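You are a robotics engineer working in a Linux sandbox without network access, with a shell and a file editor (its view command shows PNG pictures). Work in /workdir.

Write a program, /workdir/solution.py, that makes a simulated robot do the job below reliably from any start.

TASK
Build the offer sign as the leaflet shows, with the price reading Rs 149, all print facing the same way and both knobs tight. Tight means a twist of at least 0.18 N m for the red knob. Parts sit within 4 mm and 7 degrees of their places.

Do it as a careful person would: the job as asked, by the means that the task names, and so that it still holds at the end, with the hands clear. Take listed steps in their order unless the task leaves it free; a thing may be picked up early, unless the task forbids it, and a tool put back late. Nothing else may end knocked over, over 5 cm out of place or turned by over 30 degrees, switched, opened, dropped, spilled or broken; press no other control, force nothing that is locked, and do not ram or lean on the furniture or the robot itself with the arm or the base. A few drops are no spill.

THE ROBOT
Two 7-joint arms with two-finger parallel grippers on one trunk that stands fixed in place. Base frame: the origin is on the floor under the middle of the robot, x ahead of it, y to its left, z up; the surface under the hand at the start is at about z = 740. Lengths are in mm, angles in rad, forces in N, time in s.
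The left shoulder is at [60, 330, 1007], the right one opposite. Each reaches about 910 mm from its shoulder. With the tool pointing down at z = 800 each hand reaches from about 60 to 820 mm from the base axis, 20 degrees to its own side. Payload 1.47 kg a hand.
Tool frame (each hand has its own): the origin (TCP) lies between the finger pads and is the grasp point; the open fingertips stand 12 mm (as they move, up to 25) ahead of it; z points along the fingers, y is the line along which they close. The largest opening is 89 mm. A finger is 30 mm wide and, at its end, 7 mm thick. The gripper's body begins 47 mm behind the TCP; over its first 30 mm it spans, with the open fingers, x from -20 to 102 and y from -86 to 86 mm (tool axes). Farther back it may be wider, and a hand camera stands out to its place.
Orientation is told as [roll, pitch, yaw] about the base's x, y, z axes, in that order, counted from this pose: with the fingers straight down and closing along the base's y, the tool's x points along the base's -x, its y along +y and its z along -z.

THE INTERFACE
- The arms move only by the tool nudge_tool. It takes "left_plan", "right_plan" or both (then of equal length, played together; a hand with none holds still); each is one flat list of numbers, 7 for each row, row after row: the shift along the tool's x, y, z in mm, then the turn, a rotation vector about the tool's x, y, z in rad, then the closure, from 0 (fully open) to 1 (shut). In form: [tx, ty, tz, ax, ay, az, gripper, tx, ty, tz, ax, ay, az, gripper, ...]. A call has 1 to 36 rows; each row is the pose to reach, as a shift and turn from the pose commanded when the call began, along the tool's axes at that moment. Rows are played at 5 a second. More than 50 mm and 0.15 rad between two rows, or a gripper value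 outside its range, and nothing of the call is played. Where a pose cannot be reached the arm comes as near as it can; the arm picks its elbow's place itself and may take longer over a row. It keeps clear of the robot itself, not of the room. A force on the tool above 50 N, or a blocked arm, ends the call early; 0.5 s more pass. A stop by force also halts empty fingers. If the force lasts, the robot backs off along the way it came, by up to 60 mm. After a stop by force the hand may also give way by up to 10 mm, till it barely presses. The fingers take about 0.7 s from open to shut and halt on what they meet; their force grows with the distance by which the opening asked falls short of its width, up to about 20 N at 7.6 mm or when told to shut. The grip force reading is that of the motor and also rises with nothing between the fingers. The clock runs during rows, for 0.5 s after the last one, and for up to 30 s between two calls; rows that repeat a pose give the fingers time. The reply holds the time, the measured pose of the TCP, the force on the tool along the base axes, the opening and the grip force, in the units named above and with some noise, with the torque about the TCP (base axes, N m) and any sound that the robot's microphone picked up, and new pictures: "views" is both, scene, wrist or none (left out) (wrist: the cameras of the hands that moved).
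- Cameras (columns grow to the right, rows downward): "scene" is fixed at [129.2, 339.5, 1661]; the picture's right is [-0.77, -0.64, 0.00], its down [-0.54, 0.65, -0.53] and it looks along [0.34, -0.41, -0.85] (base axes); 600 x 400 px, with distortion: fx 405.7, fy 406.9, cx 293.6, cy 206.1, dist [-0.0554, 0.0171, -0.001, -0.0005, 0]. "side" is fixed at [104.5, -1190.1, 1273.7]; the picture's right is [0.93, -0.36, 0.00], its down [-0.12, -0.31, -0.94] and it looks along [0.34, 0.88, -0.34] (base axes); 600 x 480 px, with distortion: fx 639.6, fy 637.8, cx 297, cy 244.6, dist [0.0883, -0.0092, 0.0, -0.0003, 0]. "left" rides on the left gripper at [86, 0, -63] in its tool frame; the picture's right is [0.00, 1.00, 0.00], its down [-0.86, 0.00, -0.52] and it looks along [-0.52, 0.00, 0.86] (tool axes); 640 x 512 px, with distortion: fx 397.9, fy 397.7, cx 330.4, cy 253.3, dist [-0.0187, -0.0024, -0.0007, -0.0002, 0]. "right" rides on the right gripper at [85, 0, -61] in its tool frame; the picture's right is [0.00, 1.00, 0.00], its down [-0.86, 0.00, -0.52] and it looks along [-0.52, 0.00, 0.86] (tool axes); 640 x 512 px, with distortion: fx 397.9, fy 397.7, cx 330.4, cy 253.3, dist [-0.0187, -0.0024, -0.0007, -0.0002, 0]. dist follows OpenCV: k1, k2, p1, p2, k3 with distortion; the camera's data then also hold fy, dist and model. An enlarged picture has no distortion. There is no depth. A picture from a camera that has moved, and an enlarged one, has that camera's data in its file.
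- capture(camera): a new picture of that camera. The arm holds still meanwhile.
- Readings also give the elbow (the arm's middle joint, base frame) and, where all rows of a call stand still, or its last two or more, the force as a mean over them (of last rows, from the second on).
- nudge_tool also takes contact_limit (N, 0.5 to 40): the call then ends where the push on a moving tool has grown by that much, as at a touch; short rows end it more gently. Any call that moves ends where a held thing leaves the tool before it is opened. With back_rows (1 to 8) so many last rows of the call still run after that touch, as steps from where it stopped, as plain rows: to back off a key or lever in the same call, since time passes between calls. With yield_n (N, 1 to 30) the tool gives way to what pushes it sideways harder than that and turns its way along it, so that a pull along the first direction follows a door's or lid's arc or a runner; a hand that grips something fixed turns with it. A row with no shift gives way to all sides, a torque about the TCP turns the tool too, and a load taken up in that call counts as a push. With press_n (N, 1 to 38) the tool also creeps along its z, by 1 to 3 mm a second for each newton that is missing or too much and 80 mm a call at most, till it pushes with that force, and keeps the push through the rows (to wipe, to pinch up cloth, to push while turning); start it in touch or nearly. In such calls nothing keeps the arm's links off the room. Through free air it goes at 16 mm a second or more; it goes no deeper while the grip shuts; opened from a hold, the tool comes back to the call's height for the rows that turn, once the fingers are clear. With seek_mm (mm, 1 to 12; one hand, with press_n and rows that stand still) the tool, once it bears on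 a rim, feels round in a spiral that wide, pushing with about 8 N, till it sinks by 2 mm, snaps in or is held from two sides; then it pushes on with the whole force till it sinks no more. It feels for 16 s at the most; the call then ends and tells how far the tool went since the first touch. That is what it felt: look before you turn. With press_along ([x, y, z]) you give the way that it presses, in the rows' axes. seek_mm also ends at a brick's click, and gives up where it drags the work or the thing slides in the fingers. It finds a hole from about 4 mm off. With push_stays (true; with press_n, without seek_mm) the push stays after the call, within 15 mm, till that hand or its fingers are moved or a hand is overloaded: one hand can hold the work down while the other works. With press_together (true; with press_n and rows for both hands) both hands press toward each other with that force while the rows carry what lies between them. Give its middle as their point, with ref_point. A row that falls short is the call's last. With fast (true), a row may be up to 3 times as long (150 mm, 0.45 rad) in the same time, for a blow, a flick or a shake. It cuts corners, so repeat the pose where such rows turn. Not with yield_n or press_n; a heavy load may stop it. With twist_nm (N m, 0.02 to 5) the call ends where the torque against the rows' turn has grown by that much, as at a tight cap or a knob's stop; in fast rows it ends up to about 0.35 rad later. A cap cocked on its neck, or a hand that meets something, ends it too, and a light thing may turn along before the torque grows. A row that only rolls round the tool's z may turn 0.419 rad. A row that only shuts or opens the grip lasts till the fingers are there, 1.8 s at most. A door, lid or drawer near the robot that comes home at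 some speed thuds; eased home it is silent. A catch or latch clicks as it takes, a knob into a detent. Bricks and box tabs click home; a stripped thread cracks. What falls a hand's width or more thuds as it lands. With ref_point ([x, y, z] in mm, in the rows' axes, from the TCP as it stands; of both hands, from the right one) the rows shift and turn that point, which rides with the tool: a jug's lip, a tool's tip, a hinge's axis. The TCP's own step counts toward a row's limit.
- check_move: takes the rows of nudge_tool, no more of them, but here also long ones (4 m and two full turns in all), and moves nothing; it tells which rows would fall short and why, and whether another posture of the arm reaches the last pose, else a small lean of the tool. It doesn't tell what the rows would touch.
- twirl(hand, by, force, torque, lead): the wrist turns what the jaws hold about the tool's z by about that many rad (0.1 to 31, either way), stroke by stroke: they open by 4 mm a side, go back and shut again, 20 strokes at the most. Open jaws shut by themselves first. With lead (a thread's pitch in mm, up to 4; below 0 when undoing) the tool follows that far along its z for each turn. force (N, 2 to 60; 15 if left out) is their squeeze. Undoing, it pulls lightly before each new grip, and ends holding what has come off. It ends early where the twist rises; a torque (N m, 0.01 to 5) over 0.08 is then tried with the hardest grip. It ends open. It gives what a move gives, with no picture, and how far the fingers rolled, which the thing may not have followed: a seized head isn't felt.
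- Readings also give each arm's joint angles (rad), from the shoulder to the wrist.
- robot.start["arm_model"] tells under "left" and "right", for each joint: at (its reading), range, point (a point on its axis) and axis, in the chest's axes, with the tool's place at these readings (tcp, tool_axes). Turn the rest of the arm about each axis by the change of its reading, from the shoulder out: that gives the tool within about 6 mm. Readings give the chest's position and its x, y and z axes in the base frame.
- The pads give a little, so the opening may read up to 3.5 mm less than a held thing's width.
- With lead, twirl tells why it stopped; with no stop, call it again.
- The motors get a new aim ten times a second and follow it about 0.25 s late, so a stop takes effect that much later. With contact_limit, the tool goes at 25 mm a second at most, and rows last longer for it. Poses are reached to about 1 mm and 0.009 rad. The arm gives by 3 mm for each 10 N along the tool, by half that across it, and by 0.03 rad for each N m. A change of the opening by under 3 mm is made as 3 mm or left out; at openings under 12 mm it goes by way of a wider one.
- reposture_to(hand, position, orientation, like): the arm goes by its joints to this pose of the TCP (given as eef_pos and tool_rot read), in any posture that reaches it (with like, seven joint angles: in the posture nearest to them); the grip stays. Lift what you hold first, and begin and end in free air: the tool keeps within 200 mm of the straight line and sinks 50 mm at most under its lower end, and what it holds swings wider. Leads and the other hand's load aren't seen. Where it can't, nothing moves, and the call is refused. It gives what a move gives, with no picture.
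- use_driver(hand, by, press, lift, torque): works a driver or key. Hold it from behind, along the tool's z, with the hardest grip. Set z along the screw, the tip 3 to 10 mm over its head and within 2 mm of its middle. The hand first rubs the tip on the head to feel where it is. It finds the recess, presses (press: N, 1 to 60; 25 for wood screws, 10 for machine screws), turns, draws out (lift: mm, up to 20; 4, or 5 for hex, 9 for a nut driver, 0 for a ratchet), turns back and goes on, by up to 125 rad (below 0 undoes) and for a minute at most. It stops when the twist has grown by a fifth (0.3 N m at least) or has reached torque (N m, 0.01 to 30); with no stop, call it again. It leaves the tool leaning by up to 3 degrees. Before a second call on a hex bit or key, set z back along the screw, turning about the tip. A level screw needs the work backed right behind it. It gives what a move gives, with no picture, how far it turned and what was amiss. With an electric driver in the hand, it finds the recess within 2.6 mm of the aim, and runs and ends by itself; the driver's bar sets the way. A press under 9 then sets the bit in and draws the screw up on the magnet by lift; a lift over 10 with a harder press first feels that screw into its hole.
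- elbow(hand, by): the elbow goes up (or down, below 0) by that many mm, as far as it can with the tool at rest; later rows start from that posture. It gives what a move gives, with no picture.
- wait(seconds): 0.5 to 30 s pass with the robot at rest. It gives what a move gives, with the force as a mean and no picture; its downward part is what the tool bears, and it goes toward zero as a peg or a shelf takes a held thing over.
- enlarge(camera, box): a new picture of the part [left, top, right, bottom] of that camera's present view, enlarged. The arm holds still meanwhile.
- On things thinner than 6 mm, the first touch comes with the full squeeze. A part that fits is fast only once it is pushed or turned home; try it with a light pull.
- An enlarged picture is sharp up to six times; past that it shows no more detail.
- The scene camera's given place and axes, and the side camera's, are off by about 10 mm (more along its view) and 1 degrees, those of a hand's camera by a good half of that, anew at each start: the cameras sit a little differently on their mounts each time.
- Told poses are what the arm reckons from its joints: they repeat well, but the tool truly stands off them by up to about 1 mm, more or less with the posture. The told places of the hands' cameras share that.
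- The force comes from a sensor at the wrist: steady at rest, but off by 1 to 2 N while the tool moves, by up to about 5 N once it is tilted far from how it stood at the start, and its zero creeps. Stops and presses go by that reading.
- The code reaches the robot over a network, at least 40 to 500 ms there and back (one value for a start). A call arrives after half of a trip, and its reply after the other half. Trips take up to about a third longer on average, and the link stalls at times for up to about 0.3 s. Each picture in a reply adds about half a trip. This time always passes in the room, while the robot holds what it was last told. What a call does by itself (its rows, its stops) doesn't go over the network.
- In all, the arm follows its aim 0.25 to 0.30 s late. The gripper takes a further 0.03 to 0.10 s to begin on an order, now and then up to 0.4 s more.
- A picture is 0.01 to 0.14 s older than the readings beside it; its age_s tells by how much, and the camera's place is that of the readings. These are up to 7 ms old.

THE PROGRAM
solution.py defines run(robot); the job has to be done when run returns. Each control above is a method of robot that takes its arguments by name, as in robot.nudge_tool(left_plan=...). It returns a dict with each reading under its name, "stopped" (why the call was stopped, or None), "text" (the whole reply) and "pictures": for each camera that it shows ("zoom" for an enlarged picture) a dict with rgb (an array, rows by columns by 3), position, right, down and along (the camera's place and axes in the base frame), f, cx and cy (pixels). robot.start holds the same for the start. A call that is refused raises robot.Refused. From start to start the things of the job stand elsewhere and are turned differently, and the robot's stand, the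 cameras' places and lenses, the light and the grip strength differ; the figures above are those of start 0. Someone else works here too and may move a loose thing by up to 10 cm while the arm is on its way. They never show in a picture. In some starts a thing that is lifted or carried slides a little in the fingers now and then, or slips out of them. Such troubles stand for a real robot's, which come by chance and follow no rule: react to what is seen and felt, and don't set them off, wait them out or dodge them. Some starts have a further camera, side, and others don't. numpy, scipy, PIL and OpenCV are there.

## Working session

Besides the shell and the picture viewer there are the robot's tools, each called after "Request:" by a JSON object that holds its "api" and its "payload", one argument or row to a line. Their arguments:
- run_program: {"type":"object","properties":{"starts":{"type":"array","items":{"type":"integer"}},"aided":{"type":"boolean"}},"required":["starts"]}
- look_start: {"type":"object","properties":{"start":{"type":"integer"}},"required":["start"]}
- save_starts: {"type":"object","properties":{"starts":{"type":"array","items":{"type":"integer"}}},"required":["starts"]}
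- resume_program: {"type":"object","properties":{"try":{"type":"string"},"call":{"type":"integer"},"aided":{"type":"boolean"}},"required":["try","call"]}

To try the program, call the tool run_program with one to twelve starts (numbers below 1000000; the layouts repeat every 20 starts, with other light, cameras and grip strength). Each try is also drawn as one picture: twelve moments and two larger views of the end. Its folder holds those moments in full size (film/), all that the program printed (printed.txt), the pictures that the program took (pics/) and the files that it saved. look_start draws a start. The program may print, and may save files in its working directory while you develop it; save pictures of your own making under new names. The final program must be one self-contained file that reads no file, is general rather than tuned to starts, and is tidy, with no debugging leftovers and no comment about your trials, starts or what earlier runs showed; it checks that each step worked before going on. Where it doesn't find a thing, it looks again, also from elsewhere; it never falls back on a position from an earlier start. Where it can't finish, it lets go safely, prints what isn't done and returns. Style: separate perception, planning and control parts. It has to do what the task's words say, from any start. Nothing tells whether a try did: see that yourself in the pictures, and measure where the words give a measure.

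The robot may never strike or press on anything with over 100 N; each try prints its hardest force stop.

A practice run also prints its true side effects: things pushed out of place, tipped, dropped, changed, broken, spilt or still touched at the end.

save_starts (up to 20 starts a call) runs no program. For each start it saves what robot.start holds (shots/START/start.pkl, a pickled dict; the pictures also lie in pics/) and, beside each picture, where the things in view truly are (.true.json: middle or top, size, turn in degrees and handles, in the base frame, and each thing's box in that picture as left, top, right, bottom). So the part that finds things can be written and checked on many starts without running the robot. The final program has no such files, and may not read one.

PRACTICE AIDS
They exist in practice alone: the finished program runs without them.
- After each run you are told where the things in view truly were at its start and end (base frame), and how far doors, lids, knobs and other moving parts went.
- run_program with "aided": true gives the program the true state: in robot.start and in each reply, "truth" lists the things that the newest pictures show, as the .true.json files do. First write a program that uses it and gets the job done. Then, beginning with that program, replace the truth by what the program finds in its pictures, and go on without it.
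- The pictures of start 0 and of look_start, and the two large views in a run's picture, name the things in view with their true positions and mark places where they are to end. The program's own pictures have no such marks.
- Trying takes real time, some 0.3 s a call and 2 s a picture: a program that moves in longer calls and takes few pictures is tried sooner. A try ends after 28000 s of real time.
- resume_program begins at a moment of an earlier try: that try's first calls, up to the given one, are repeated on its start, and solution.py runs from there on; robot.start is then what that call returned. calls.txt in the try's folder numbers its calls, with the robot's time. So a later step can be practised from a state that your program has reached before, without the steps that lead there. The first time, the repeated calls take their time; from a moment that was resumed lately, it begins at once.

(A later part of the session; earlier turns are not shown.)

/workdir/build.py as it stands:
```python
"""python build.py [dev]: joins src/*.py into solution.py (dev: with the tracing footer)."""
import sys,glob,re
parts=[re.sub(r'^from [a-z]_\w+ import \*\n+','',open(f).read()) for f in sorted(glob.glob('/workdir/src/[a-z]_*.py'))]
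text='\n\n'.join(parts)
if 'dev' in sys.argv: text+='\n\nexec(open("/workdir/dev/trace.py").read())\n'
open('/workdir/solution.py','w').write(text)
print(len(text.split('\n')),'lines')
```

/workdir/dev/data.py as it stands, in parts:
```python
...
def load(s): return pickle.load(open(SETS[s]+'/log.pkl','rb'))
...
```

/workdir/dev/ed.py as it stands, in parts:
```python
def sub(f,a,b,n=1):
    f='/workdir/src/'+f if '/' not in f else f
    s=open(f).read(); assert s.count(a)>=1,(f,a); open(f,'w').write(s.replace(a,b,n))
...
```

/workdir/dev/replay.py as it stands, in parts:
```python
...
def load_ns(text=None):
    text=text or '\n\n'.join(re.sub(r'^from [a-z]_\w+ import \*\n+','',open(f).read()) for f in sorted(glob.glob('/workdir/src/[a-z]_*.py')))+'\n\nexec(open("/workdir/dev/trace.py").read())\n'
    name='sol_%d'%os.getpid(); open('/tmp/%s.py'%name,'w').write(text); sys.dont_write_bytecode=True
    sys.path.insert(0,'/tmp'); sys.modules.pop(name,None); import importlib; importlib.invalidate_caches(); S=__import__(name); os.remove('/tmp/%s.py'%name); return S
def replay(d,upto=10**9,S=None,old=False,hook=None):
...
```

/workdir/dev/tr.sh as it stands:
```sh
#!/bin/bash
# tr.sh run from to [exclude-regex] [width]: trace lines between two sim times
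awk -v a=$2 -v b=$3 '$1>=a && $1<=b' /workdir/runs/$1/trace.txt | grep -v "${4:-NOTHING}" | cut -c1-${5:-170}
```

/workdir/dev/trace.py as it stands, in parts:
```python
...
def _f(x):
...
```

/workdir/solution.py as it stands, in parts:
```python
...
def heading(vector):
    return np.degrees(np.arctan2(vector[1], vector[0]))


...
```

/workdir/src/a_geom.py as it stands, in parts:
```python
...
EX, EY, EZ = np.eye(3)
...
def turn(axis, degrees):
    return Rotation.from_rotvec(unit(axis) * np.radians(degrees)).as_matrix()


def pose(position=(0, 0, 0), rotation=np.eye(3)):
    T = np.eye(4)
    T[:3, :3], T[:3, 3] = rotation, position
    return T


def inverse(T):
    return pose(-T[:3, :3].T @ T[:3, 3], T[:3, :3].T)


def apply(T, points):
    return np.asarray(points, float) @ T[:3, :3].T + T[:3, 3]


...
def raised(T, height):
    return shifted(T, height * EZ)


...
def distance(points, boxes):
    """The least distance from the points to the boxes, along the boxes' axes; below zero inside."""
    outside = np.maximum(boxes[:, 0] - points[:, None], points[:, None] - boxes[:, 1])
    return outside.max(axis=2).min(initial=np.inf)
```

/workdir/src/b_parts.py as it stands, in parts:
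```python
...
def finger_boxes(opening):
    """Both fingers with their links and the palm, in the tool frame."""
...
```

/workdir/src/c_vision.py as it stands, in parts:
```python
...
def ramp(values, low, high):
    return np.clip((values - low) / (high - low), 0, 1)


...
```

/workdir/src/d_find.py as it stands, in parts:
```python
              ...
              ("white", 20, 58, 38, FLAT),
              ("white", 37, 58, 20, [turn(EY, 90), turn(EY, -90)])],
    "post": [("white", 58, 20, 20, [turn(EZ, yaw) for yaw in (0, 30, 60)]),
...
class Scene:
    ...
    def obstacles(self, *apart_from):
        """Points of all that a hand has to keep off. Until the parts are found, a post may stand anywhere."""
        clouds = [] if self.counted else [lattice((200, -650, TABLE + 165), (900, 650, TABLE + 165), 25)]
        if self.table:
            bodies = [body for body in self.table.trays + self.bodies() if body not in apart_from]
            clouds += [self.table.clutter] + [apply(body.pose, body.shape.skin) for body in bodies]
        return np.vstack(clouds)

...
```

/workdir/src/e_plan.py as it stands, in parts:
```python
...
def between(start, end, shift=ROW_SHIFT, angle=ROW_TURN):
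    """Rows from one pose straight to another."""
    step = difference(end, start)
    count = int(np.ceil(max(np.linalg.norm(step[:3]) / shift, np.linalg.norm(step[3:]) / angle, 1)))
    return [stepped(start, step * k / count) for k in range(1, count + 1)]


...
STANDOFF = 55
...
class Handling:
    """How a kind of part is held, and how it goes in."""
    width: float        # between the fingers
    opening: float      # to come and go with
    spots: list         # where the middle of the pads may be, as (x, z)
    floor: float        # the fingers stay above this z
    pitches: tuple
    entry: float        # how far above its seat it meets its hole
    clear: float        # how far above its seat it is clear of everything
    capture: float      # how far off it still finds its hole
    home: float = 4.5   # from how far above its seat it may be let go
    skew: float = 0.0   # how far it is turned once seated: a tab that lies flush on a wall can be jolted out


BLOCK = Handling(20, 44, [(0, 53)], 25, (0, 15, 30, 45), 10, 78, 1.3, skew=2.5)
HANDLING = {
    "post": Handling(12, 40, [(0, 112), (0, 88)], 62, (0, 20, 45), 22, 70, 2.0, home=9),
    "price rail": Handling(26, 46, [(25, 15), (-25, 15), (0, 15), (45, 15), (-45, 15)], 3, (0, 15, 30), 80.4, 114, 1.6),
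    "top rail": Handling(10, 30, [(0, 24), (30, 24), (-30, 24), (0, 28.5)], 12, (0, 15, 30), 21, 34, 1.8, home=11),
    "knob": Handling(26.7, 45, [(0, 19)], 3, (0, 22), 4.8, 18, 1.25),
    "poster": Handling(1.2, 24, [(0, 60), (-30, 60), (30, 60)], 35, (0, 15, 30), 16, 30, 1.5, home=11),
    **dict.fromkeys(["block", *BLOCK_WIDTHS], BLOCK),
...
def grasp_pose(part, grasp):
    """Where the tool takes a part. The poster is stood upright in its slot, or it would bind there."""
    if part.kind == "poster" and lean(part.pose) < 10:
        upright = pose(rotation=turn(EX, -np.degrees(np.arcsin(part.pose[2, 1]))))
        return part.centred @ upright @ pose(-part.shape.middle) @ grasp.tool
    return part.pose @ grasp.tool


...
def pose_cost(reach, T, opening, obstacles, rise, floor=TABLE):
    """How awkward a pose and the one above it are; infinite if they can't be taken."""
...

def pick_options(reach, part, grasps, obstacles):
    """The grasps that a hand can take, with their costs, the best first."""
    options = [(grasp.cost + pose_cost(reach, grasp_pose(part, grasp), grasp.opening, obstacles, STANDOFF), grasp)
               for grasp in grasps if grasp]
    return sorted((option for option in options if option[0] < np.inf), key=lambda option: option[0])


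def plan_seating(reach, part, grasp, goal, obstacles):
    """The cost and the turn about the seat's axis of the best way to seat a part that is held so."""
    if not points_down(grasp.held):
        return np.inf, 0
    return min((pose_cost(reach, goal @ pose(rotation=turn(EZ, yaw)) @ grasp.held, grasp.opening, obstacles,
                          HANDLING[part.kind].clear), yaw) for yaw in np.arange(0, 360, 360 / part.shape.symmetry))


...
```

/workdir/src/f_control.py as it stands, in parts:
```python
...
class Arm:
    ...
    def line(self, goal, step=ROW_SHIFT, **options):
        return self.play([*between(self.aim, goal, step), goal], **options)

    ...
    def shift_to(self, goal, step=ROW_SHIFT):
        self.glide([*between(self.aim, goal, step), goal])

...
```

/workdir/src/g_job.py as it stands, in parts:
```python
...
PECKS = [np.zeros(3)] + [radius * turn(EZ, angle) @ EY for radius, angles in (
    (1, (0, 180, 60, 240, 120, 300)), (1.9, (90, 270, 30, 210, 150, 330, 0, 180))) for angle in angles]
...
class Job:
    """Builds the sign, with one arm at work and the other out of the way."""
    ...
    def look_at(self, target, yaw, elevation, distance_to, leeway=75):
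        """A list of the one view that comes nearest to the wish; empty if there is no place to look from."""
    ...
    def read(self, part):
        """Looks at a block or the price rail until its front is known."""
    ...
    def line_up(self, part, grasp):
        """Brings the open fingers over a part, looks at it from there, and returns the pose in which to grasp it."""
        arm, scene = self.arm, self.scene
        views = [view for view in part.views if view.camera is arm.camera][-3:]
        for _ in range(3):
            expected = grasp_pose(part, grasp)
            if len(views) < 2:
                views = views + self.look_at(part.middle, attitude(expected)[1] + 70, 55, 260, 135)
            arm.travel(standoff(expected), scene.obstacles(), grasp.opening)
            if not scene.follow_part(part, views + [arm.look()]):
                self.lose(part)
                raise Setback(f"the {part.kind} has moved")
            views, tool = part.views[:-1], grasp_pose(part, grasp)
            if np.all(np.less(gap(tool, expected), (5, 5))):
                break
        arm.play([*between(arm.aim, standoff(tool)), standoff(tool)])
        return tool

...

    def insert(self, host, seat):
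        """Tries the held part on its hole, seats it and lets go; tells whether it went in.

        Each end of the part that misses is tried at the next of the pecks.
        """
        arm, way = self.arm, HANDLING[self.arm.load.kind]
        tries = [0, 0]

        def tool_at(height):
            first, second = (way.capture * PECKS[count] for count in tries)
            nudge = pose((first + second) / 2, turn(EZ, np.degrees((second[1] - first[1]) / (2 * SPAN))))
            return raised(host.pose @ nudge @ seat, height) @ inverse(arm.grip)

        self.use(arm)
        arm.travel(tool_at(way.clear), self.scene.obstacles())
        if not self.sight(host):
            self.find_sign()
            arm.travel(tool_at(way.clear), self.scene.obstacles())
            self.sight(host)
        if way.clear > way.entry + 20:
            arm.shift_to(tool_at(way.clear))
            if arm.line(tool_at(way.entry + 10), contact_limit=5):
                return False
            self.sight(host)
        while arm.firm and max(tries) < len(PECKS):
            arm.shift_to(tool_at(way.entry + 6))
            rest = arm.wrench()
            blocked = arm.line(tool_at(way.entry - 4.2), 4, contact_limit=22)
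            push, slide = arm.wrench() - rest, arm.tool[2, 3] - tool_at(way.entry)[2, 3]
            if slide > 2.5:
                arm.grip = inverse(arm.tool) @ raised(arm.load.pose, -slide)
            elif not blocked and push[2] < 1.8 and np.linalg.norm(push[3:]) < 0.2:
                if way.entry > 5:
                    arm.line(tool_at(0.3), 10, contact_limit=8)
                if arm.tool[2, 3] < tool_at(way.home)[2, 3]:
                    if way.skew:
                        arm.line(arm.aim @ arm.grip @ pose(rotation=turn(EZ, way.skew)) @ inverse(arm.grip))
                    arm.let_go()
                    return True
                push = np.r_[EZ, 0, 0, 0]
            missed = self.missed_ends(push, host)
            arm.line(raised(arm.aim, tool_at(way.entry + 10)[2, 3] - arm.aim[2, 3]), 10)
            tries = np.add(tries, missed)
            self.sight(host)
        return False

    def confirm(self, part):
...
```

View /tmp/m.png

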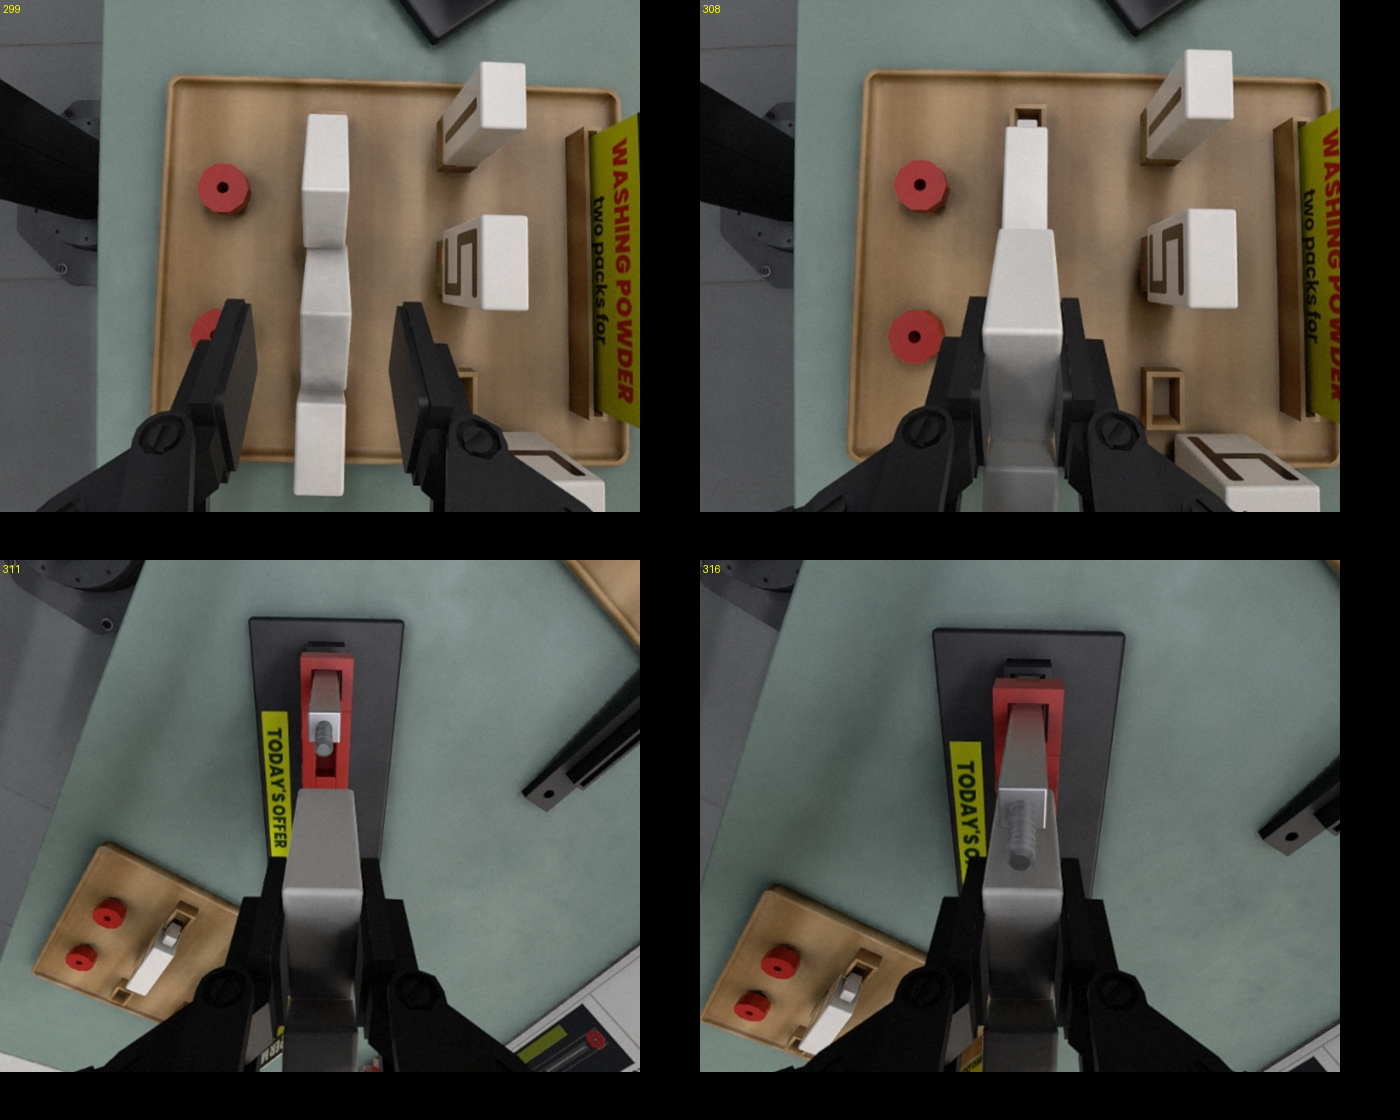

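```bash
cd /workdir && cat dev/replay.py dev/ed.py; sed -n 1,209p src/a_geom.py | grep -n -A22 "class Shape" | head -60; grep -n -A12 "def skin" src/a_geom.py; dev/tr.sh 044_start162 226 247 "follow" 700 | tail -8
```

```text
"""replay(run, upto, old): runs the current src (or the run's own sol.py) against recorded replies; returns the module."""
import os,sys,pickle,glob,re,cv2,numpy as np
os.environ['REPLAY']='1'
class End(BaseException): pass
def load_ns(text=None):
    text=text or '\n\n'.join(re.sub(r'^from [a-z]_\w+ import \*\n+','',open(f).read()) for f in sorted(glob.glob('/workdir/src/[a-z]_*.py')))+'\n\nexec(open("/workdir/dev/trace.py").read())\n'
    name='sol_%d'%os.getpid(); open('/tmp/%s.py'%name,'w').write(text); sys.dont_write_bytecode=True
    sys.path.insert(0,'/tmp'); sys.modules.pop(name,None); import importlib; importlib.invalidate_caches(); S=__import__(name); os.remove('/tmp/%s.py'%name); return S
def replay(d,upto=10**9,S=None,old=False,hook=None):
    if not os.path.isdir(d): d=sorted(glob.glob('/workdir/runs/*'+d))[-1]
    start,log=pickle.load(open(d+'/rec.pkl','rb')); S=S or load_ns(old and open(d+'/sol.py').read())
    if hook: hook(S)
    class R:
        class Refused(Exception): pass
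        i=0
        def __getattr__(s,n):
            def c(**k):
                if s.i>=min(upto,len(log)): raise End
                m,_,q=log[s.i]; s.i+=1
                if m!=n: print('diverged at',s.i,m,n); raise End
                return {**q,'pictures':{a:{**p,'rgb':cv2.imdecode(p['rgb'],1)} for a,p in q['pictures'].items()}}
            return c
    r=R(); r.start=start; S.job=S.Job(S._Rec(r))
    try: S.job.build()
    except End: pass
    except S.Unfinished as e: print('unfinished',e)
    return S
def load_snap(clock,S=None):
    S=S or load_ns(); u=S._Unp(open('/workdir/dev/snaps/%s.pkl'%clock,'rb')); u.robot=None
    where,state=u.load(); job=S.Job.__new__(S.Job); job.__dict__.update(state); return S,job
def sub(f,a,b,n=1):
    f='/workdir/src/'+f if '/' not in f else f
    s=open(f).read(); assert s.count(a)>=1,(f,a); open(f,'w').write(s.replace(a,b,n))
def between(f,a,b,new):
    f='/workdir/src/'+f if '/' not in f else f
    s=open(f).read(); i=s.index(a); j=s.index(b,i+1) if b else len(s); open(f,'w').write(s[:i]+new+s[j:])
102:class Shape:
103-    """A rigid thing as boxes that hide and collide, and edges that show in pictures.
104-
105-    A thing that isn't of one tone has marks instead: a tone and the points that show it.
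106-    """
107-
108-    def __init__(self, tone, symmetry=1):
109-        self.tone, self.symmetry = tone, symmetry
110-        self.boxes = np.zeros((0, 2, 3))
111-        self.edges = np.zeros((0, 13))
112-        self.marks = None
113-
114-    def edge(self, a, b, normal, other=None, radius=0.0):
115-        """An edge between the faces with these normals, or a line on one face."""
116-        a, b = np.asarray(a, float), np.asarray(b, float)
117-        count = max(1, int(round(np.linalg.norm(b - a))))
118-        points = a + (np.arange(count)[:, None] + 0.5) / count * (b - a)
119-        rest = np.r_[unit(b - a), normal, normal if other is None else other, radius]
120-        self.edges = np.vstack([self.edges, np.c_[points, np.tile(rest, (count, 1))]])
121-
122-    def solid(self, low, high):
123-        self.boxes = np.concatenate([self.boxes, [[low, high]]])
124-
176:    def skin(self):
177-        """Points all over the surface."""
178-        clouds = [(lattice(low, high, 7), low, high) for low, high in self.boxes]
179-        return np.vstack([cloud[((cloud == low) | (cloud == high)).any(axis=1)] for cloud, low, high in clouds])
180-
181-    @cached_property
182-    def middle(self):
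183-        return (self.boxes.min(axis=(0, 1)) + self.boxes.max(axis=(0, 1))) / 2
184-
185-
186-def lattice(low, high, spacing):
187-    """Evenly spread points that fill a box."""
188-    lines = [np.linspace(a, b, int(np.ceil((b - a) / spacing)) + 1) for a, b in zip(low, high)]
  226 #121 p25    search [599.53, -36.87, 829.5]
  226 #121 p25     park left
  230 #122 p25      unwind
  246 #130 p27      gone? block@[506.2, -137.3, 780.8] y87 l0 True s0.24 c0.92 [86. 64.]
  246 #130 p27      gone? block@[501.9, -211.6, 781.5] y86 l0 True s0.24 c1.00 [82. 62.]
  246 #130 p27     = take_stock price rail@[462.4, 290.5, 759.3] y85 l2 s0.88 | top rail@[689.9, 245.2, 764.3] y91 l5 s0.89 | poster@[650.6, -217.0, 778.3] y-93 l4 s0.91 | block@[596.0, -313.3, 779.3] y-2 l0 s0.86 | block@[581.3, -141.0, 781.4] y86 l0 s0.82 | block@[498.1, -284.5, 780.5] y85 l2 s0.82 | block@[576.6, -212.7, 781.4] y87 l1 s0.76 | knob@[448.0, -165.4, 754.2] y-3 l0 s0.86 | knob@[443.0, -245.6, 754.1] y-3 l2 s0.85 | block@[507.6, -169.7, 777.3] y89 l18 s0.47 | block@[503.2, -232.0, 770.3] y168 l87 s0.46 | post@[543.7, -41.6, 761.4] y-141 l94 s0.75
  246 #130 p27   !! Setback the post isn't seated
  246 #130 p27 recover
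```

```bash
cd /workdir && cat dev/trace.py | head -150
```

```text
import pickle as _pk, time as _tm, traceback as _tb, os as _os
np.set_printoptions(suppress=True,linewidth=200)
_LOG=[]; _TR=[]; _ST={'clock':0,'pics':0,'depth':0}
def _t(*a):
    _TR.append('%5.0f #%d p%d '%(_ST['clock'],len(_LOG),_ST['pics'])+' '*_ST['depth']+' '.join(str(x) for x in a))
def _f(x):
    if isinstance(x,Body): return '%s@%s y%d l%d'%(x.kind,np.round(x.middle,1).tolist(),heading(x.pose[:3,0]),lean(x.pose))
    if isinstance(x,Grasp): return 'G(%s a%s w%.0f)'%(np.round(x.tool[:3,3]).astype(int).tolist(),np.round(x.tool[:3,2],1).tolist(),x.width)
    if isinstance(x,Arm): return x.hand
    if isinstance(x,View): return 'view'
    if isinstance(x,np.ndarray): return str(np.round(x[:3,3] if x.shape==(4,4) else x,2).tolist())
    if isinstance(x,(list,tuple)): return '['+','.join(_f(y) for y in x[:12])+']'
    if isinstance(x,float): return '%.1f'%x
    return str(x)
def _wrap(cls,name,after=None,before=True):
    fn=getattr(cls,name)
    def w(self,*a,**k):
        if before: _t(name,*map(_f,a))
        _ST['depth']+=1
        try: r=fn(self,*a,**k)
        except (Setback,Unfinished) as e:
            if not getattr(e,'told',0): _t('!!',type(e).__name__,e); e.told=1; print('%.0fs'%_ST['clock'],name,'!!',e)
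            raise
        finally: _ST['depth']-=1
        if after: _t('=',name,after(self,r,*a))
        return r
    setattr(cls,name,w)
for _n in ('survey','draw_foot_near','find_sign','search','read','lose','pick','set_down','take_anyhow','insert','confirm','tighten','recover','install','park','trace_slip'):
    if hasattr(Job,_n): _wrap(Job,_n)
_wrap(Scene,'take_stock',lambda s,r,*a:' | '.join(_f(b)+' s%.2f'%b.support for b in s.loose),False)
_wrap(Scene,'study',lambda s,r,*a:_f(a[0])+' '+str(r),False)
_wrap(Arm,'wrench',lambda s,r:_f(r)+' at '+_f(s.tool)+' w%.1f'%s.opening,False)
_wrap(Arm,'set_fingers',lambda s,r,o:'%.0f -> %.1f %sN'%(o,s.reading('gripper_width'),s.reading('gripper_force')),False)
_wrap(Arm,'unwind')
_wrap(Job,'inspect')
_fit=fit; _LAST=[None]
def fit(*a,**k):
    _LAST[0]=_fit(*a,**k); return _LAST[0]
_wrap(Scene,'is_lacking',lambda s,r,p,v:'%s %s %s'%(p.kind,r,(lambda x:(round(float(x.sum())),len(x)))(np.concatenate([w.tones_at('red',apply(p.pose,lattice((-12,-6,11.5),(12,6,11.5),3)),s.bodies(),p) for w in v])) if family(p.kind)=='block' else ''),False) if hasattr(Scene,'is_lacking') else 0
_gone=Scene.is_gone
def _is_gone(s,p,v,*a):
    _LAST[0]=None; r=_gone(s,p,v,*a)
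    if r or (p in s.fitted and _LAST[0]): _t('gone?',_f(p),r,'s%.2f c%.2f'%(_LAST[0].support,_LAST[0].colour),np.round(_LAST[0].counts))
    return r
Scene.is_gone=_is_gone
_persist=Job.persist
def _persist2(s,action,*a):
    def act(*b):
        try: return action(*b)
        except (ValueError,cv2.error): _t(_tb.format_exc()); print(_tb.format_exc()[-500:]); raise
    return _persist(s,act,*a)
Job.persist=_persist2
_follow=follow; _FITS=[]
def follow(body,views,others,frame,*a,**k):
    r=_follow(body,views,others,frame,*a,**k); d=difference(inverse(frame)@r.pose@inverse(body.pose)@frame,np.eye(4))
    _t('follow',body.kind,'s%.2f c%.2f'%(r.support,r.colour),np.round(r.shares,2),np.round(r.counts).astype(int),'d',np.round(d[:3],1),np.round(np.degrees(d[3:]),1))
    if _os.environ.get('REPLAY'): _FITS.append((len(_LOG),Body(body.kind,body.pose,body.shape),r,views,body,[Body(o.kind,o.pose,o.shape) for o in others if o is not body]))
    return r
if 'follow_held' in globals():
    _follow_held=follow_held
    def follow_held(part,view,others,pads):
        b=part.pose; _LAST[0]=None; _follow_held(part,view,others,pads); d=difference(inverse(pads)@part.pose@inverse(b)@pads,np.eye(4))
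        _t('follow',part.kind,'s%.2f held n%d'%(_LAST[0].shares[0],_LAST[0].counts[0]),'d',np.round(d[:3],1),np.round(np.degrees(d[3:]),1))
_calibrate=calibrate
def calibrate(camera,sightings,views):
    r=_calibrate(camera,sightings,views); j=jaw_sighting(views); _t('calibrate',len(sightings),_f(r),'jaws %.2f'%j[1].shares[0],np.round(difference(inverse(j[0].tool)@j[1].pose,np.eye(4))[:3],1),np.round(difference(camera.error,np.eye(4))*[1,1,1,1e3,1e3,1e3],1)); return r
_plan_drag=plan_drag
def plan_drag(*a):
    r=_plan_drag(*a); _t('plan_drag',r and (r[0],_f(r[1]),_f(r[2][0]),round(heading(r[2][0][:3,0])),_f(r[2][-1]),round(heading(r[2][-1][:3,0])),len(r[2]))); return r
def _keep(x):
    if not _os.environ.get('REPLAY'):
        with open('rec.part','ab') as f: _pk.dump(x,f)
def _kept():
    if not _LOG: return []
    with open('rec.part','rb') as f: r=[_pk.load(f) for _ in _LOG]
    _os.remove('rec.part'); return r
class _Rec:
    def __init__(s,r): s._r=r; s.start=r.start; s.Refused=r.Refused
    def __getattr__(s,n):
        def c(**k):
            r=getattr(s._r,n)(**k); q={a:b for a,b in r.items() if a!='pictures'}
            q['pictures']={a:{**p,'rgb':cv2.imencode('.png',p['rgb'],[16,1])[1] if not _os.environ.get('REPLAY') else None} for a,p in (r.get('pictures') or {}).items()}
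            _ST['pics']+=len(q['pictures']); _LOG.append(n); _keep((n,k,q)); _ST['clock']=r.get('clock',_ST['clock'])
            std=('clock','left_','right_','chest','text','pictures','truth','left joints','right joints')
            ex=[l for l in r['text'].split('\n') if l.strip() and not l.startswith(std)]
            if n!='capture' and (ex or r.get('stopped')): _t('>>',n,{a:b for a,b in k.items() if 'plan' not in a},' / '.join(ex)[:260])
            return r
        return c
class _Unp(_pk.Unpickler):
    def find_class(s,m,n): return globals()[n] if m.startswith('sol_') else super().find_class(m,n)
    def persistent_load(s,k): return s.robot if k=='robot' else SHAPES[k]
_init=Job.__init__
def _job_init(self,robot):
    globals()['job']=self
    if not robot.start['clock']: return _init(self,robot)
    u=_Unp(open('/workdir/dev/snaps/'+min(_os.listdir('/workdir/dev/snaps'),key=lambda f:abs(float(f[:-4])-robot.start['clock'])),'rb')); u.robot=robot
    where,state=u.load(); self.__dict__.update(state); _ST['clock']=robot.start['clock']
    self.survey=lambda:None; self.pulled=getattr(self,'pulled',[])
    if where!='draw_foot_near': self.draw_foot_near=lambda:None
    if _os.path.exists('/workdir/dev/patch.py'): exec(open('/workdir/dev/patch.py').read(),globals(),{'self':self,'where':where})
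    install,tighten_last,done=self.install,self.tighten_last,len(self.scene.fitted); n=[0]
    def skip(f,late):
        def g(*a):
            if not late and n[0]<done: n[0]+=1; return True
            if late and n[0]<=done and len(self.scene.fitted)==done and not (where=='tighten_last' and n[0]==done): return True
            stop=_os.path.exists('/workdir/dev/stop.txt') and int(open('/workdir/dev/stop.txt').read())
            if not late and stop and len(self.scene.fitted)>=done+stop: raise KeyboardInterrupt
            return f(*a)
        return g
    self.install,self.tighten_last=skip(install,False),skip(tighten_last,True)
Job.__init__=_job_init
_run=run
def run(robot):
    t0=_tm.process_time()
    try: _run(_Rec(robot))
    except KeyboardInterrupt: print('stopped as asked')
    except Exception:
        _t(_tb.format_exc()); print(_tb.format_exc()[-700:])
    finally:
        print('sim %.0fs cpu %.0fs calls %d'%(_ST['clock'],_tm.process_time()-t0,len(_LOG)))
        if not _os.environ.get('REPLAY'):
            open('trace.txt','w').write('\n'.join(_TR)+'\n'); open('sol.py','w').write(open('/workdir/solution.py').read()); _pk.dump((dict(robot.start),_kept()),open('rec.pkl','wb'))
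```

```bash
cd /workdir && cp -r src /tmp/src_044 && python - <<'E'
import sys; sys.path.insert(0,'dev')
from ed import *
sub('d_find.py','''              ("white", 37, 58, 20, [turn(EY, 90), turn(EY, -90)])],''','''              ("white", 37, 58, 20, [turn(EY, angle) for angle in (90, -90, 45, -45)])],''')
sub('e_plan.py','''BLOCK = Handling(20, 44, [(0, 53)], 25,''','''BLOCK = Handling(20, 44, [(0, 53), (9, 53), (-9, 53)], 25,''')
sub('e_plan.py','''    "poster": Handling(1.2, 24, [(0, 60), (-30, 60), (30, 60)], 35, (0, 15, 30), 16, 30, 1.5, home=11),''',
'''    "poster": Handling(1.2, 24, [(0, 60), (-30, 60), (30, 60)], 35, (0, 15, 30), 16, 45, (3.3, 1.5, 0)),''')
sub('e_plan.py','''    capture: float      # how far off it still finds its hole''','''    capture: float      # how far off it still finds its hole; it may differ for x, y and z''')
between('e_plan.py','def pick_options(','def plan_seating','''def pinch_cost(T, width, obstacles):
    """How near the closing fingers come to a part's neighbours; infinite if they would take one along."""
    room = distance(apply(inverse(T), obstacles[np.linalg.norm(obstacles - T[:3, 3], axis=1) < 80]),
                    finger_boxes(max(width - 4, 0))[[0, 4]])
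    return np.inf if room < 0.5 else 3 * ramp(-room, -4, 0)


def pick_options(reach, part, grasps, obstacles):
    """The grasps that a hand can take, with their costs, the best first."""
    options = [(grasp.cost + pose_cost(reach, T, grasp.opening, obstacles, STANDOFF)
                + pinch_cost(T, grasp.width, obstacles), grasp)
               for grasp in grasps if grasp for T in [grasp_pose(part, grasp)]]
    return sorted((option for option in options if option[0] < np.inf), key=lambda option: option[0])


''')
sub('g_job.py','''    def insert(self, host, seat):''','''    def square_up(self, goal):
        """Stands the poster on the ledge beside its slot; that levels it, and tells how far it has slid."""
        arm, ledge, clear = self.arm, goal @ pose((0, 9, 0)), HANDLING["poster"].clear
        above = raised(ledge, clear) @ inverse(arm.grip)
        arm.shift_to(raised(arm.aim, above[2, 3] - arm.aim[2, 3]))
        arm.shift_to(above)
        if arm.line(raised(above, -clear - 12), 4, contact_limit=6):
            arm.grip = inverse(arm.tool) @ raised(arm.load.pose, ledge[2, 3] - arm.load.bottom)
        arm.shift_to(raised(ledge, clear) @ inverse(arm.grip))

    def insert(self, host, seat):''')
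sub('g_job.py','''            if arm.line(tool_at(way.entry + 10), contact_limit=5):
                return False
''','''            if arm.line(tool_at(way.entry + 10), contact_limit=5):
                if arm.load.kind != "poster":
                    return False
                self.square_up(host.pose @ seat)
''')
sub('g_job.py','''            tries = np.add(tries, missed)
''','''            tries = np.add(tries, missed)
            if arm.load.kind == "poster":
                self.square_up(host.pose @ seat)
''')
sub('g_job.py','way.capture * PECKS[count]','PECKS[count] * way.capture')
sub('dev/trace.py',"'park','trace_slip')","'park','trace_slip','square_up')")
E
grep -n -A10 "^def distance" src/a_geom.py
cat > /tmp/t1.py <<'E'
import sys; sys.path.insert(0,'/workdir/dev')
from replay import *
S=replay('044_start162',130)
print('\n'.join(l[:900] for l in S._TR[-4:]))
E
OMP_NUM_THREADS=1 python /tmp/t1.py
```

```text
206:def distance(points, boxes):
207-    """The least distance from the points to the boxes, along the boxes' axes; below zero inside."""
208-    outside = np.maximum(boxes[:, 0] - points[:, None], points[:, None] - boxes[:, 1])
209-    return outside.max(axis=2).min(initial=np.inf)
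216s insert !! the left arm stopped: stopped in row 11 (left hand): the held thing left the tool; the commanded pose is now the measured one
246s confirm !! the post isn't seated
  246 #130 p27      gone? block@[501.9, -211.6, 781.5] y86 l0 True s0.24 c1.00 [82. 62.]
  246 #130 p27     = take_stock price rail@[462.4, 290.5, 759.3] y85 l2 s0.88 | top rail@[689.9, 245.2, 764.3] y91 l5 s0.89 | poster@[650.6, -217.0, 778.3] y-93 l4 s0.91 | block@[596.0, -313.3, 779.3] y-2 l0 s0.86 | block@[581.3, -141.0, 781.4] y86 l0 s0.82 | block@[498.1, -284.5, 780.5] y85 l2 s0.82 | block@[576.6, -212.7, 781.4] y87 l1 s0.76 | knob@[448.0, -165.4, 754.2] y-3 l0 s0.86 | knob@[443.0, -245.6, 754.1] y-3 l2 s0.85 | block@[503.5, -164.2, 782.0] y86 l56 s0.82 | block@[501.5, -230.3, 785.0] y86 l39 s0.71 | post@[543.7, -41.6, 761.4] y-141 l94 s0.75
  246 #130 p27   !! Setback the post isn't seated
  246 #130 p27 recover
```

```bash
cd /workdir && cat > /tmp/t2.py <<'E'
import sys; sys.path.insert(0,'/workdir/dev')
from replay import *
import importlib
N=load_ns()
def hook(S):
    pick=S.Job.pick
    def p(self,part,grasp):
        ob=self.scene.obstacles(part)
        c=N.pinch_cost(S.grasp_pose(part,grasp),grasp.width,ob)
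        if c>0: print(sys.argv[1],'pinch',round(float(c),1),S._f(part),S._f(grasp))
        return pick(self,part,grasp)
    S.Job.pick=p
import io,contextlib
S=replay(sys.argv[1],old=True,hook=hook)
print(sys.argv[1],'done',len(S._LOG))
E
export OMP_NUM_THREADS=1; printf '%s\n' 043_start155 044_start166 044_start172 044_start176 043_start144 043_start147 043_start150 044_start177 | xargs -P2 -n1 python /tmp/t2.py 2>&1 | grep -v '!!' | cut -c1-200
```

```text
043_start155 done 808
044_start166 pinch 0.4 price rail@[660.6, 383.4, 762.3] y-171 l1 G([25, 0, 28] a[0.0, 0.0, -1.0] w26)
044_start166 done 822
044_start172 pinch 0.7 price rail@[512.1, 283.0, 762.9] y-14 l10 G([-25, 0, 30] a[0.0, 0.0, -1.0] w26)
044_start172 done 666
044_start176 done 790
043_start144 done 703
043_start147 pinch 2.2 price rail@[549.1, 414.9, 754.1] y176 l38 G([0, 8, 29] a[0.0, -0.3, -0.9] w26)
043_start147 done 722
diverged at 96 elbow reposture_to
043_start150 done 95
044_start177 done 761
```

```bash
cd /workdir && cat dev/snap.py; grep -n "poster" runs/044_start171/trace.txt | grep -v take_stock | head -8 | cut -c1-160; grep -n "poster" runs/044_start162/trace.txt | grep -v take_stock | head -8 | cut -c1-160
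```

```text
"""snap.py run call[,call..]: saves the job's state at the top-level action that begins after that many calls"""
import sys; sys.path.insert(0,'/workdir/dev')
from replay import *
calls=[int(a) for a in sys.argv[2].split(',')]; os.makedirs('/workdir/dev/snaps',exist_ok=True); done=set()
def hook(S):
    keys={id(v):k for k,v in S.SHAPES.items()}
    class P(pickle.Pickler):
        def persistent_id(s,o):
            if isinstance(o,S.View): o.tones={}
            return 'robot' if isinstance(o,S._Rec) else keys.get(id(o))
    for name in ('install','tighten_last','draw_foot_near'):
        def w(self,*a,fn=getattr(S.Job,name),name=name):
            n=len(S._LOG)
            if n in calls and n not in done:
                done.add(n); self.arm.readings['pictures']={}; f='/workdir/dev/snaps/%.1f.pkl'%S._ST['clock']
                P(open(f,'wb')).dump((name,{k:v for k,v in self.__dict__.items() if not callable(v)})); print(sys.argv[1],n,name,f)
            return fn(self,*a)
        setattr(S.Job,name,w)
replay(sys.argv[1],max(calls),old=True,hook=hook)
380: 1256 #729 p87 install poster top rail [0,0,10]
382: 1259 #730 p87  pick poster@[635.9, -172.0, 779.3] y-97 l0 G([0, 0, 73] a[0.0, 0.0, -1.0] w1)
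383: 1264 #733 p88   follow poster s0.90 c1.00 [0.9  0.76 0.93 1.  ] [125  99  94 202] d [-0.4  1.4 -0.4] [ 2.1  0.  -0. ]
501: 1617 #911 p124 install poster top rail [0,0,10]
502: 1617 #911 p124  pick poster@[650.6, -217.0, 778.3] y-93 l4 G([0, 0, 73] a[0.0, 0.0, -1.0] w1)
503: 1624 #915 p125   follow poster s0.82 c1.00 [0.96 0.93 0.95 0.67] [ 94  99  99 198] d [-0.1  0.5  0.5] [1.9 0.  0.1]
504: 1624 #915 p125   follow poster s0.54 c1.00 [0.57] [198] d [-0.3 -0.9 -0. ] [ 0.1 -0.4  0.6]
538: 1694 #975 p133  confirm poster@[543.6, 46.8, 932.1] y-57 l0
540: 1700 #981 p135   follow poster s0.93 c1.00 [0.99 0.94] [151 158] d [7.2 0.9 8.8] [-0.1 -6.6  0.1]
541: 1700 #981 p135   !! Setback the poster isn't seated
544: 1705 #984 p135 install poster top rail [0,0,10]
```

```bash
cd /workdir && export OMP_NUM_THREADS=1; rm -f dev/snaps/*; (python dev/snap.py 044_start171 729 | tail -1) & (python dev/snap.py 044_start162 911 | tail -1); wait; python build.py dev
```

```text
044_start171 729 install /workdir/dev/snaps/1255.9.pkl
044_start162 911 install /workdir/dev/snaps/1617.1.pkl
2390 lines
```

Request:
{"api": "resume_program", "payload": {
  "try": "044_start171",
  "call": 729
}}

```text
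start 171: the program ran to its end; ended at 1339 s after 53 calls; force stops 0; side effects: none; picture: runs/045_start171/film.png
truly, at the start (base frame, mm): sign foot middle [532.0, 83.0, 757.0], turned -16.0 degrees; sign post middle [426.0, 347.0, 824.0], turned -106.0 degrees; sign post middle [493.0, 328.0, 824.0], turned -106.0 degrees; red price rail middle [583.0, 475.0, 763.0], turned -178.0 degrees; rupee price block middle [491.0, -157.0, 781.0], turned -97.0 degrees; one price block middle [575.0, -92.0, 781.0], turned -97.0 degrees; four price block middle [557.0, -234.0, 781.0], turned -97.0 degrees; nine price block middle [501.0, -82.0, 781.0], turned -97.0 degrees; black top rail middle [512.0, 395.0, 768.0], turned -16.0 degrees; offer poster middle [638.0, -172.0, 781.0], turned -97.0 degrees; red knob middle [440.0, -107.0, 754.0], turned 83.0 degrees; red knob middle [430.0, -186.0, 754.0], turned 83.0 degrees; seven price block middle [482.0, -228.0, 781.0], turned -97.0 degrees; five price block middle [566.0, -163.0, 781.0], turned -97.0 degrees; price block tray middle [531.0, -159.0, 752.0], turned -97.0 degrees; sign frame tray middle [513.0, 400.0, 754.0], turned -106.0 degrees
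truly, at the end (base frame, mm): sign foot middle [513.0, 80.0, 757.0], turned -22.0 degrees; sign post middle [420.0, 117.0, 830.0], turned -115.0 degrees; sign post middle [606.0, 42.0, 830.0], turned 65.0 degrees; red price rail middle [513.0, 80.0, 815.0], turned -22.0 degrees; rupee price block middle [458.0, 102.0, 846.0], turned -20.0 degrees; one price block middle [495.0, 86.0, 846.0], turned -20.0 degrees; four price block middle [530.0, 72.0, 846.0], turned -20.0 degrees; nine price block middle [570.0, 56.0, 846.0], turned -20.0 degrees; black top rail middle [513.0, 80.0, 900.0], turned -21.0 degrees; offer poster middle [513.0, 80.0, 932.0], turned -21.0 degrees; red knob middle [606.0, 42.0, 905.0], turned 44.0 degrees; red knob middle [419.0, 117.0, 905.0], turned 40.0 degrees; sign frame tray middle [513.0, 400.0, 754.0], turned -106.0 degrees; seven price block middle [481.0, -228.0, 781.0], turned -97.0 degrees
The sign is built.
sim 1339s cpu 4s calls 53
```

```bash
cd /workdir; grep -v "follow" runs/045_start171/trace.txt | cut -c1-190 | head -40
```

```text
 1256 #0 p0 install poster top rail [0,0,10]
 1256 #0 p0  park left
 1260 #1 p0  pick poster@[635.9, -172.0, 779.3] y-97 l0 G([0, 0, 73] a[0.0, 0.0, -1.0] w1)
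 1270 #7 p1   = wrench [-0.5, 1.3, 0.3, -0.2, -0.06, 0.0] at [637.5, -172.8, 816.9] w23.9
 1272 #8 p1   = set_fingers 0 -> 0.8 23.5N
 1274 #10 p1   = wrench [-0.4, 0.9, 0.1, -0.14, -0.04, 0.0] at [637.5, -172.0, 834.4] w0.8
 1277 #13 p2  insert top rail@[512.8, 77.9, 900.2] y-22 l0 [0.0, 0.0, 10.0]
 1289 #22 p4   = wrench [-0.4, 0.8, 0.1, -0.11, -0.05, 0.01] at [513.5, 77.1, 992.6] w0.8
 1291 #24 p4   = wrench [-0.1, 1.2, 2.6, -0.16, -0.04, 0.01] at [513.7, 77.3, 983.2] w0.8
 1292 #25 p4   square_up [512.77, 78.27, 897.3]
 1297 #28 p4    >> nudge_tool {'contact_limit': 6} stopped in row 12 (right hand): the force on the tool changed by as much as was asked; the commanded pose now lies on the row's line, as fa
 1303 #33 p5   = wrench [-0.3, 0.9, 0.6, -0.14, -0.04, 0.0] at [514.5, 80.5, 1004.5] w0.8
 1306 #35 p5   = wrench [-0.3, 0.7, -0.2, -0.14, -0.03, -0.01] at [513.7, 79.5, 995.0] w0.8
 1309 #37 p5   = set_fingers 24 -> 23.9 0.1N
 1309 #37 p5  confirm poster@[512.6, 79.4, 932.3] y-21 l0
 1315 #43 p7 inspect
 1330 #50 p9   gone? post@[420.2, 116.9, 829.5] y-21 l0 False s0.70 c1.00 [43. 29.]
 1330 #50 p9  = is_lacking post False 
 1330 #50 p9   gone? post@[605.6, 42.1, 829.5] y-21 l0 False s0.68 c1.00 [52.]
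 1330 #50 p9  = is_lacking post False 
 1330 #50 p9   gone? price rail@[512.6, 79.9, 814.7] y-21 l0 False s0.75 c1.00 [144.]
 1330 #50 p9  = is_lacking price rail False 
 1330 #50 p9  = is_lacking Rs False (1, 47)
 1330 #50 p9  = is_lacking 1 False (0, 40)
 1330 #50 p9  = is_lacking 4 False (0, 45)
 1330 #50 p9  = is_lacking 9 False (0, 45)
 1330 #50 p9   gone? top rail@[512.8, 79.3, 900.3] y-21 l0 False s0.81 c1.00 [191. 231.]
 1330 #50 p9  = is_lacking top rail False 
 1330 #50 p9   gone? knob@[420.7, 116.7, 905.0] y-22 l0 False s0.80 c1.00 [79. 46.]
 1330 #50 p9  = is_lacking knob False 
 1330 #50 p9   gone? knob@[606.1, 40.7, 905.0] y-22 l0 False s0.76 c1.00 [51. 31.]
 1330 #50 p9  = is_lacking knob False 
 1330 #50 p9   gone? poster@[512.8, 79.2, 932.3] y-21 l0 False s0.78 c1.00 [132.]
 1330 #50 p9  = is_lacking poster False 
 1330 #50 p9 park right
 1337 #52 p9  unwind
```

Request:
{"api": "resume_program", "payload": {
  "try": "044_start162",
  "call": 911
}}

```text
start 162: the program ran to its end; ended at 1780 s after 118 calls; force stops 0; side effects: none; picture: runs/046_start162/film.png
truly, at the start (base frame, mm): sign foot middle [587.0, 49.0, 757.0], turned -87.0 degrees; sign post middle [500.0, 297.0, 824.0], turned -93.0 degrees; sign post middle [570.0, 294.0, 824.0], turned -93.0 degrees; red price rail middle [462.0, 291.0, 759.0], turned -94.0 degrees; rupee price block middle [502.0, -212.0, 781.0], turned -93.0 degrees; one price block middle [581.0, -141.0, 781.0], turned -93.0 degrees; four price block middle [596.0, -313.0, 779.0], turned 177.0 degrees; nine price block middle [506.0, -137.0, 781.0], turned -93.0 degrees; black top rail middle [689.0, 245.0, 764.0], turned -88.0 degrees; offer poster middle [651.0, -217.0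, 781.0], turned -93.0 degrees; red knob middle [448.0, -166.0, 754.0], turned 87.0 degrees; red knob middle [443.0, -246.0, 754.0], turned 87.0 degrees; seven price block middle [498.0, -284.0, 781.0], turned -93.0 degrees; five price block middle [577.0, -213.0, 781.0], turned -93.0 degrees; price block tray middle [542.0, -211.0, 752.0], turned -93.0 degrees; sign frame tray middle [574.0, 369.0, 754.0], turned -93.0 degrees
truly, at the end (base frame, mm): sign foot middle [545.0, 46.0, 757.0], turned -57.0 degrees; sign post middle [599.0, -37.0, 830.0], turned 119.0 degrees; sign post middle [490.0, 130.0, 830.0], turned -150.0 degrees; red price rail middle [545.0, 47.0, 815.0], turned -57.0 degrees; rupee price block middle [512.0, 97.0, 846.0], turned -55.0 degrees; one price block middle [535.0, 61.0, 846.0], turned -55.0 degrees; four price block middle [556.0, 30.0, 846.0], turned -55.0 degrees; nine price block middle [579.0, -5.0, 846.0], turned -54.0 degrees; black top rail middle [544.0, 47.0, 900.0], turned -57.0 degrees; offer poster middle [545.0, 45.0, 932.0], turned -57.0 degrees; red knob middle [490.0, 130.0, 905.0], turned 7.0 degrees; red knob middle [599.0, -37.0, 905.0], turned 173.0 degrees; sign frame tray middle [574.0, 369.0, 754.0], turned -93.0 degrees
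The sign is built.
sim 1780s cpu 7s calls 118
```

```bash
cd /workdir; grep -v "follow foot\|follow top\|is_lacking\|gone" runs/046_start162/trace.txt | cut -c1-150 | head -50
```

```text
 1617 #0 p0 install poster top rail [0,0,10]
 1617 #0 p0  pick poster@[650.6, -217.0, 778.3] y-93 l4 G([0, 0, 73] a[0.0, 0.0, -1.0] w1)
 1624 #4 p1   follow poster s0.86 c1.00 [0.94 0.9  0.95 0.78] [ 94  99  99 169] d [-0.1  1.1  0.4] [ 3.  -0.1  0. ]
 1631 #7 p1   = wrench [0.8, 1.0, 0.1, -0.16, 0.1, -0.01] at [651.8, -216.9, 816.5] w24.0
 1632 #8 p1   = set_fingers 0 -> 0.8 20.5N
 1635 #10 p1   = wrench [0.5, 1.0, -0.6, -0.15, 0.06, -0.01] at [652.5, -217.0, 834.6] w0.8
 1637 #13 p2  insert top rail@[544.3, 46.7, 900.1] y-56 l0 [0.0, 0.0, 10.0]
 1648 #22 p4   = wrench [0.5, 1.0, 0.2, -0.15, 0.07, 0.0] at [543.0, 46.5, 991.7] w0.8
 1651 #24 p4   = wrench [0.4, 1.3, 2.2, -0.29, 0.02, -0.01] at [543.3, 46.6, 982.6] w0.8
 1652 #25 p4   square_up [544.12, 46.86, 897.1]
 1658 #28 p4    >> nudge_tool {'contact_limit': 6} stopped in row 15 (right hand): the force on the tool changed by as much as was asked; the commande
 1662 #33 p5   = wrench [0.9, 0.6, -0.5, -0.09, 0.14, 0.0] at [544.0, 47.0, 988.6] w0.8
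 1665 #35 p5   = wrench [0.0, 1.2, 4.3, -0.42, -0.06, 0.01] at [543.6, 47.9, 982.1] w0.8
 1666 #36 p5   square_up [543.88, 46.74, 897.11]
 1672 #39 p5    >> nudge_tool {'contact_limit': 6} stopped in row 15 (right hand): the force on the tool changed by as much as was asked; the commande
 1677 #44 p6   = wrench [0.8, 1.0, -0.5, -0.14, 0.12, 0.0] at [541.4, 46.0, 988.6] w0.8
 1679 #46 p6   = wrench [0.0, 1.3, 3.8, -0.45, -0.06, -0.04] at [542.3, 46.7, 981.6] w0.8
 1680 #47 p6   square_up [544.07, 47.38, 897.12]
 1686 #50 p6    >> nudge_tool {'contact_limit': 6} stopped in row 15 (right hand): the force on the tool changed by as much as was asked; the commande
 1691 #55 p7   = wrench [0.5, 1.3, -0.4, -0.19, 0.07, 0.0] at [542.2, 50.0, 988.2] w0.8
 1693 #57 p7   = wrench [0.0, 1.0, 3.8, -0.42, -0.09, 0.07] at [541.8, 49.7, 981.0] w1.2
 1694 #58 p7   square_up [543.7, 47.01, 897.13]
 1700 #61 p7    >> nudge_tool {'contact_limit': 6} stopped in row 15 (right hand): the force on the tool changed by as much as was asked; the commande
 1705 #66 p8   = wrench [0.4, 0.7, -0.4, -0.1, 0.06, 0.0] at [543.7, 44.1, 988.9] w0.8
 1707 #68 p8   = wrench [0.1, 1.2, 3.8, -0.36, 0.0, -0.03] at [543.6, 45.1, 981.7] w0.8
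 1708 #69 p8   square_up [543.96, 47.31, 897.13]
 1714 #72 p8    >> nudge_tool {'contact_limit': 6} stopped in row 15 (right hand): the force on the tool changed by as much as was asked; the commande
 1719 #77 p9   = wrench [0.3, 1.0, -0.6, -0.14, 0.06, 0.0] at [540.7, 48.6, 988.4] w0.8
 1721 #79 p9   = wrench [0.2, 1.1, 4.0, -0.41, -0.05, -0.03] at [540.8, 49.6, 981.7] w0.8
 1722 #80 p9   square_up [543.83, 47.11, 897.13]
 1728 #83 p9    >> nudge_tool {'contact_limit': 6} stopped in row 15 (right hand): the force on the tool changed by as much as was asked; the commande
 1733 #88 p10   = wrench [0.4, 0.8, -0.6, -0.1, 0.07, 0.01] at [544.9, 44.6, 988.5] w0.8
 1735 #90 p10   = wrench [0.3, 0.7, 4.1, -0.33, 0.02, 0.07] at [545.1, 44.7, 981.6] w1.2
 1737 #91 p10   square_up [543.99, 47.35, 897.14]
 1742 #94 p10    >> nudge_tool {'contact_limit': 6} stopped in row 15 (right hand): the force on the tool changed by as much as was asked; the command
 1747 #99 p11   = wrench [0.7, 0.5, -0.2, -0.06, 0.1, 0.0] at [539.5, 51.4, 988.5] w0.8
 1749 #101 p11   = wrench [0.4, 1.4, -0.2, -0.08, 0.08, 0.04] at [539.7, 51.6, 978.3] w0.8
 1752 #103 p11   = set_fingers 24 -> 24.0 0.1N
 1752 #103 p11  confirm poster@[543.8, 46.6, 932.1] y-57 l0
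 1758 #109 p13   follow poster s0.95 c1.00 [1.   0.95] [202 158] d [2.  0.5 0.7] [-0.4 -0.2 -0.1]
 1758 #109 p13 inspect
 1773 #116 p15 park right
```

```bash
cd /workdir && python - <<'E'
import sys; sys.path.insert(0,'dev')
from ed import *
sub('g_job.py','''        views = [view for view in part.views if view.camera is arm.camera][-3:]
''','''        views = [view for view in part.views if view.camera is arm.camera][-3:]
        if part.kind == "poster":
            # The hand sees it edge-on, and wouldn't notice if its tray had moved along it.
            views = self.look_at(part.middle, heading(part.pose[:3, 1]), 50, 280, 60)
''')
E
python build.py; tail -5 solution.py; grep -c "exec(" solution.py; awk 'length>120' solution.py | wc -l; python -c "import ast;ast.parse(open('solution.py').read())"; cp solution.py /tmp/sol_047.py
```

```text
2390 lines
        return report


def run(robot):
    print(Job(robot).build())
0
0
```

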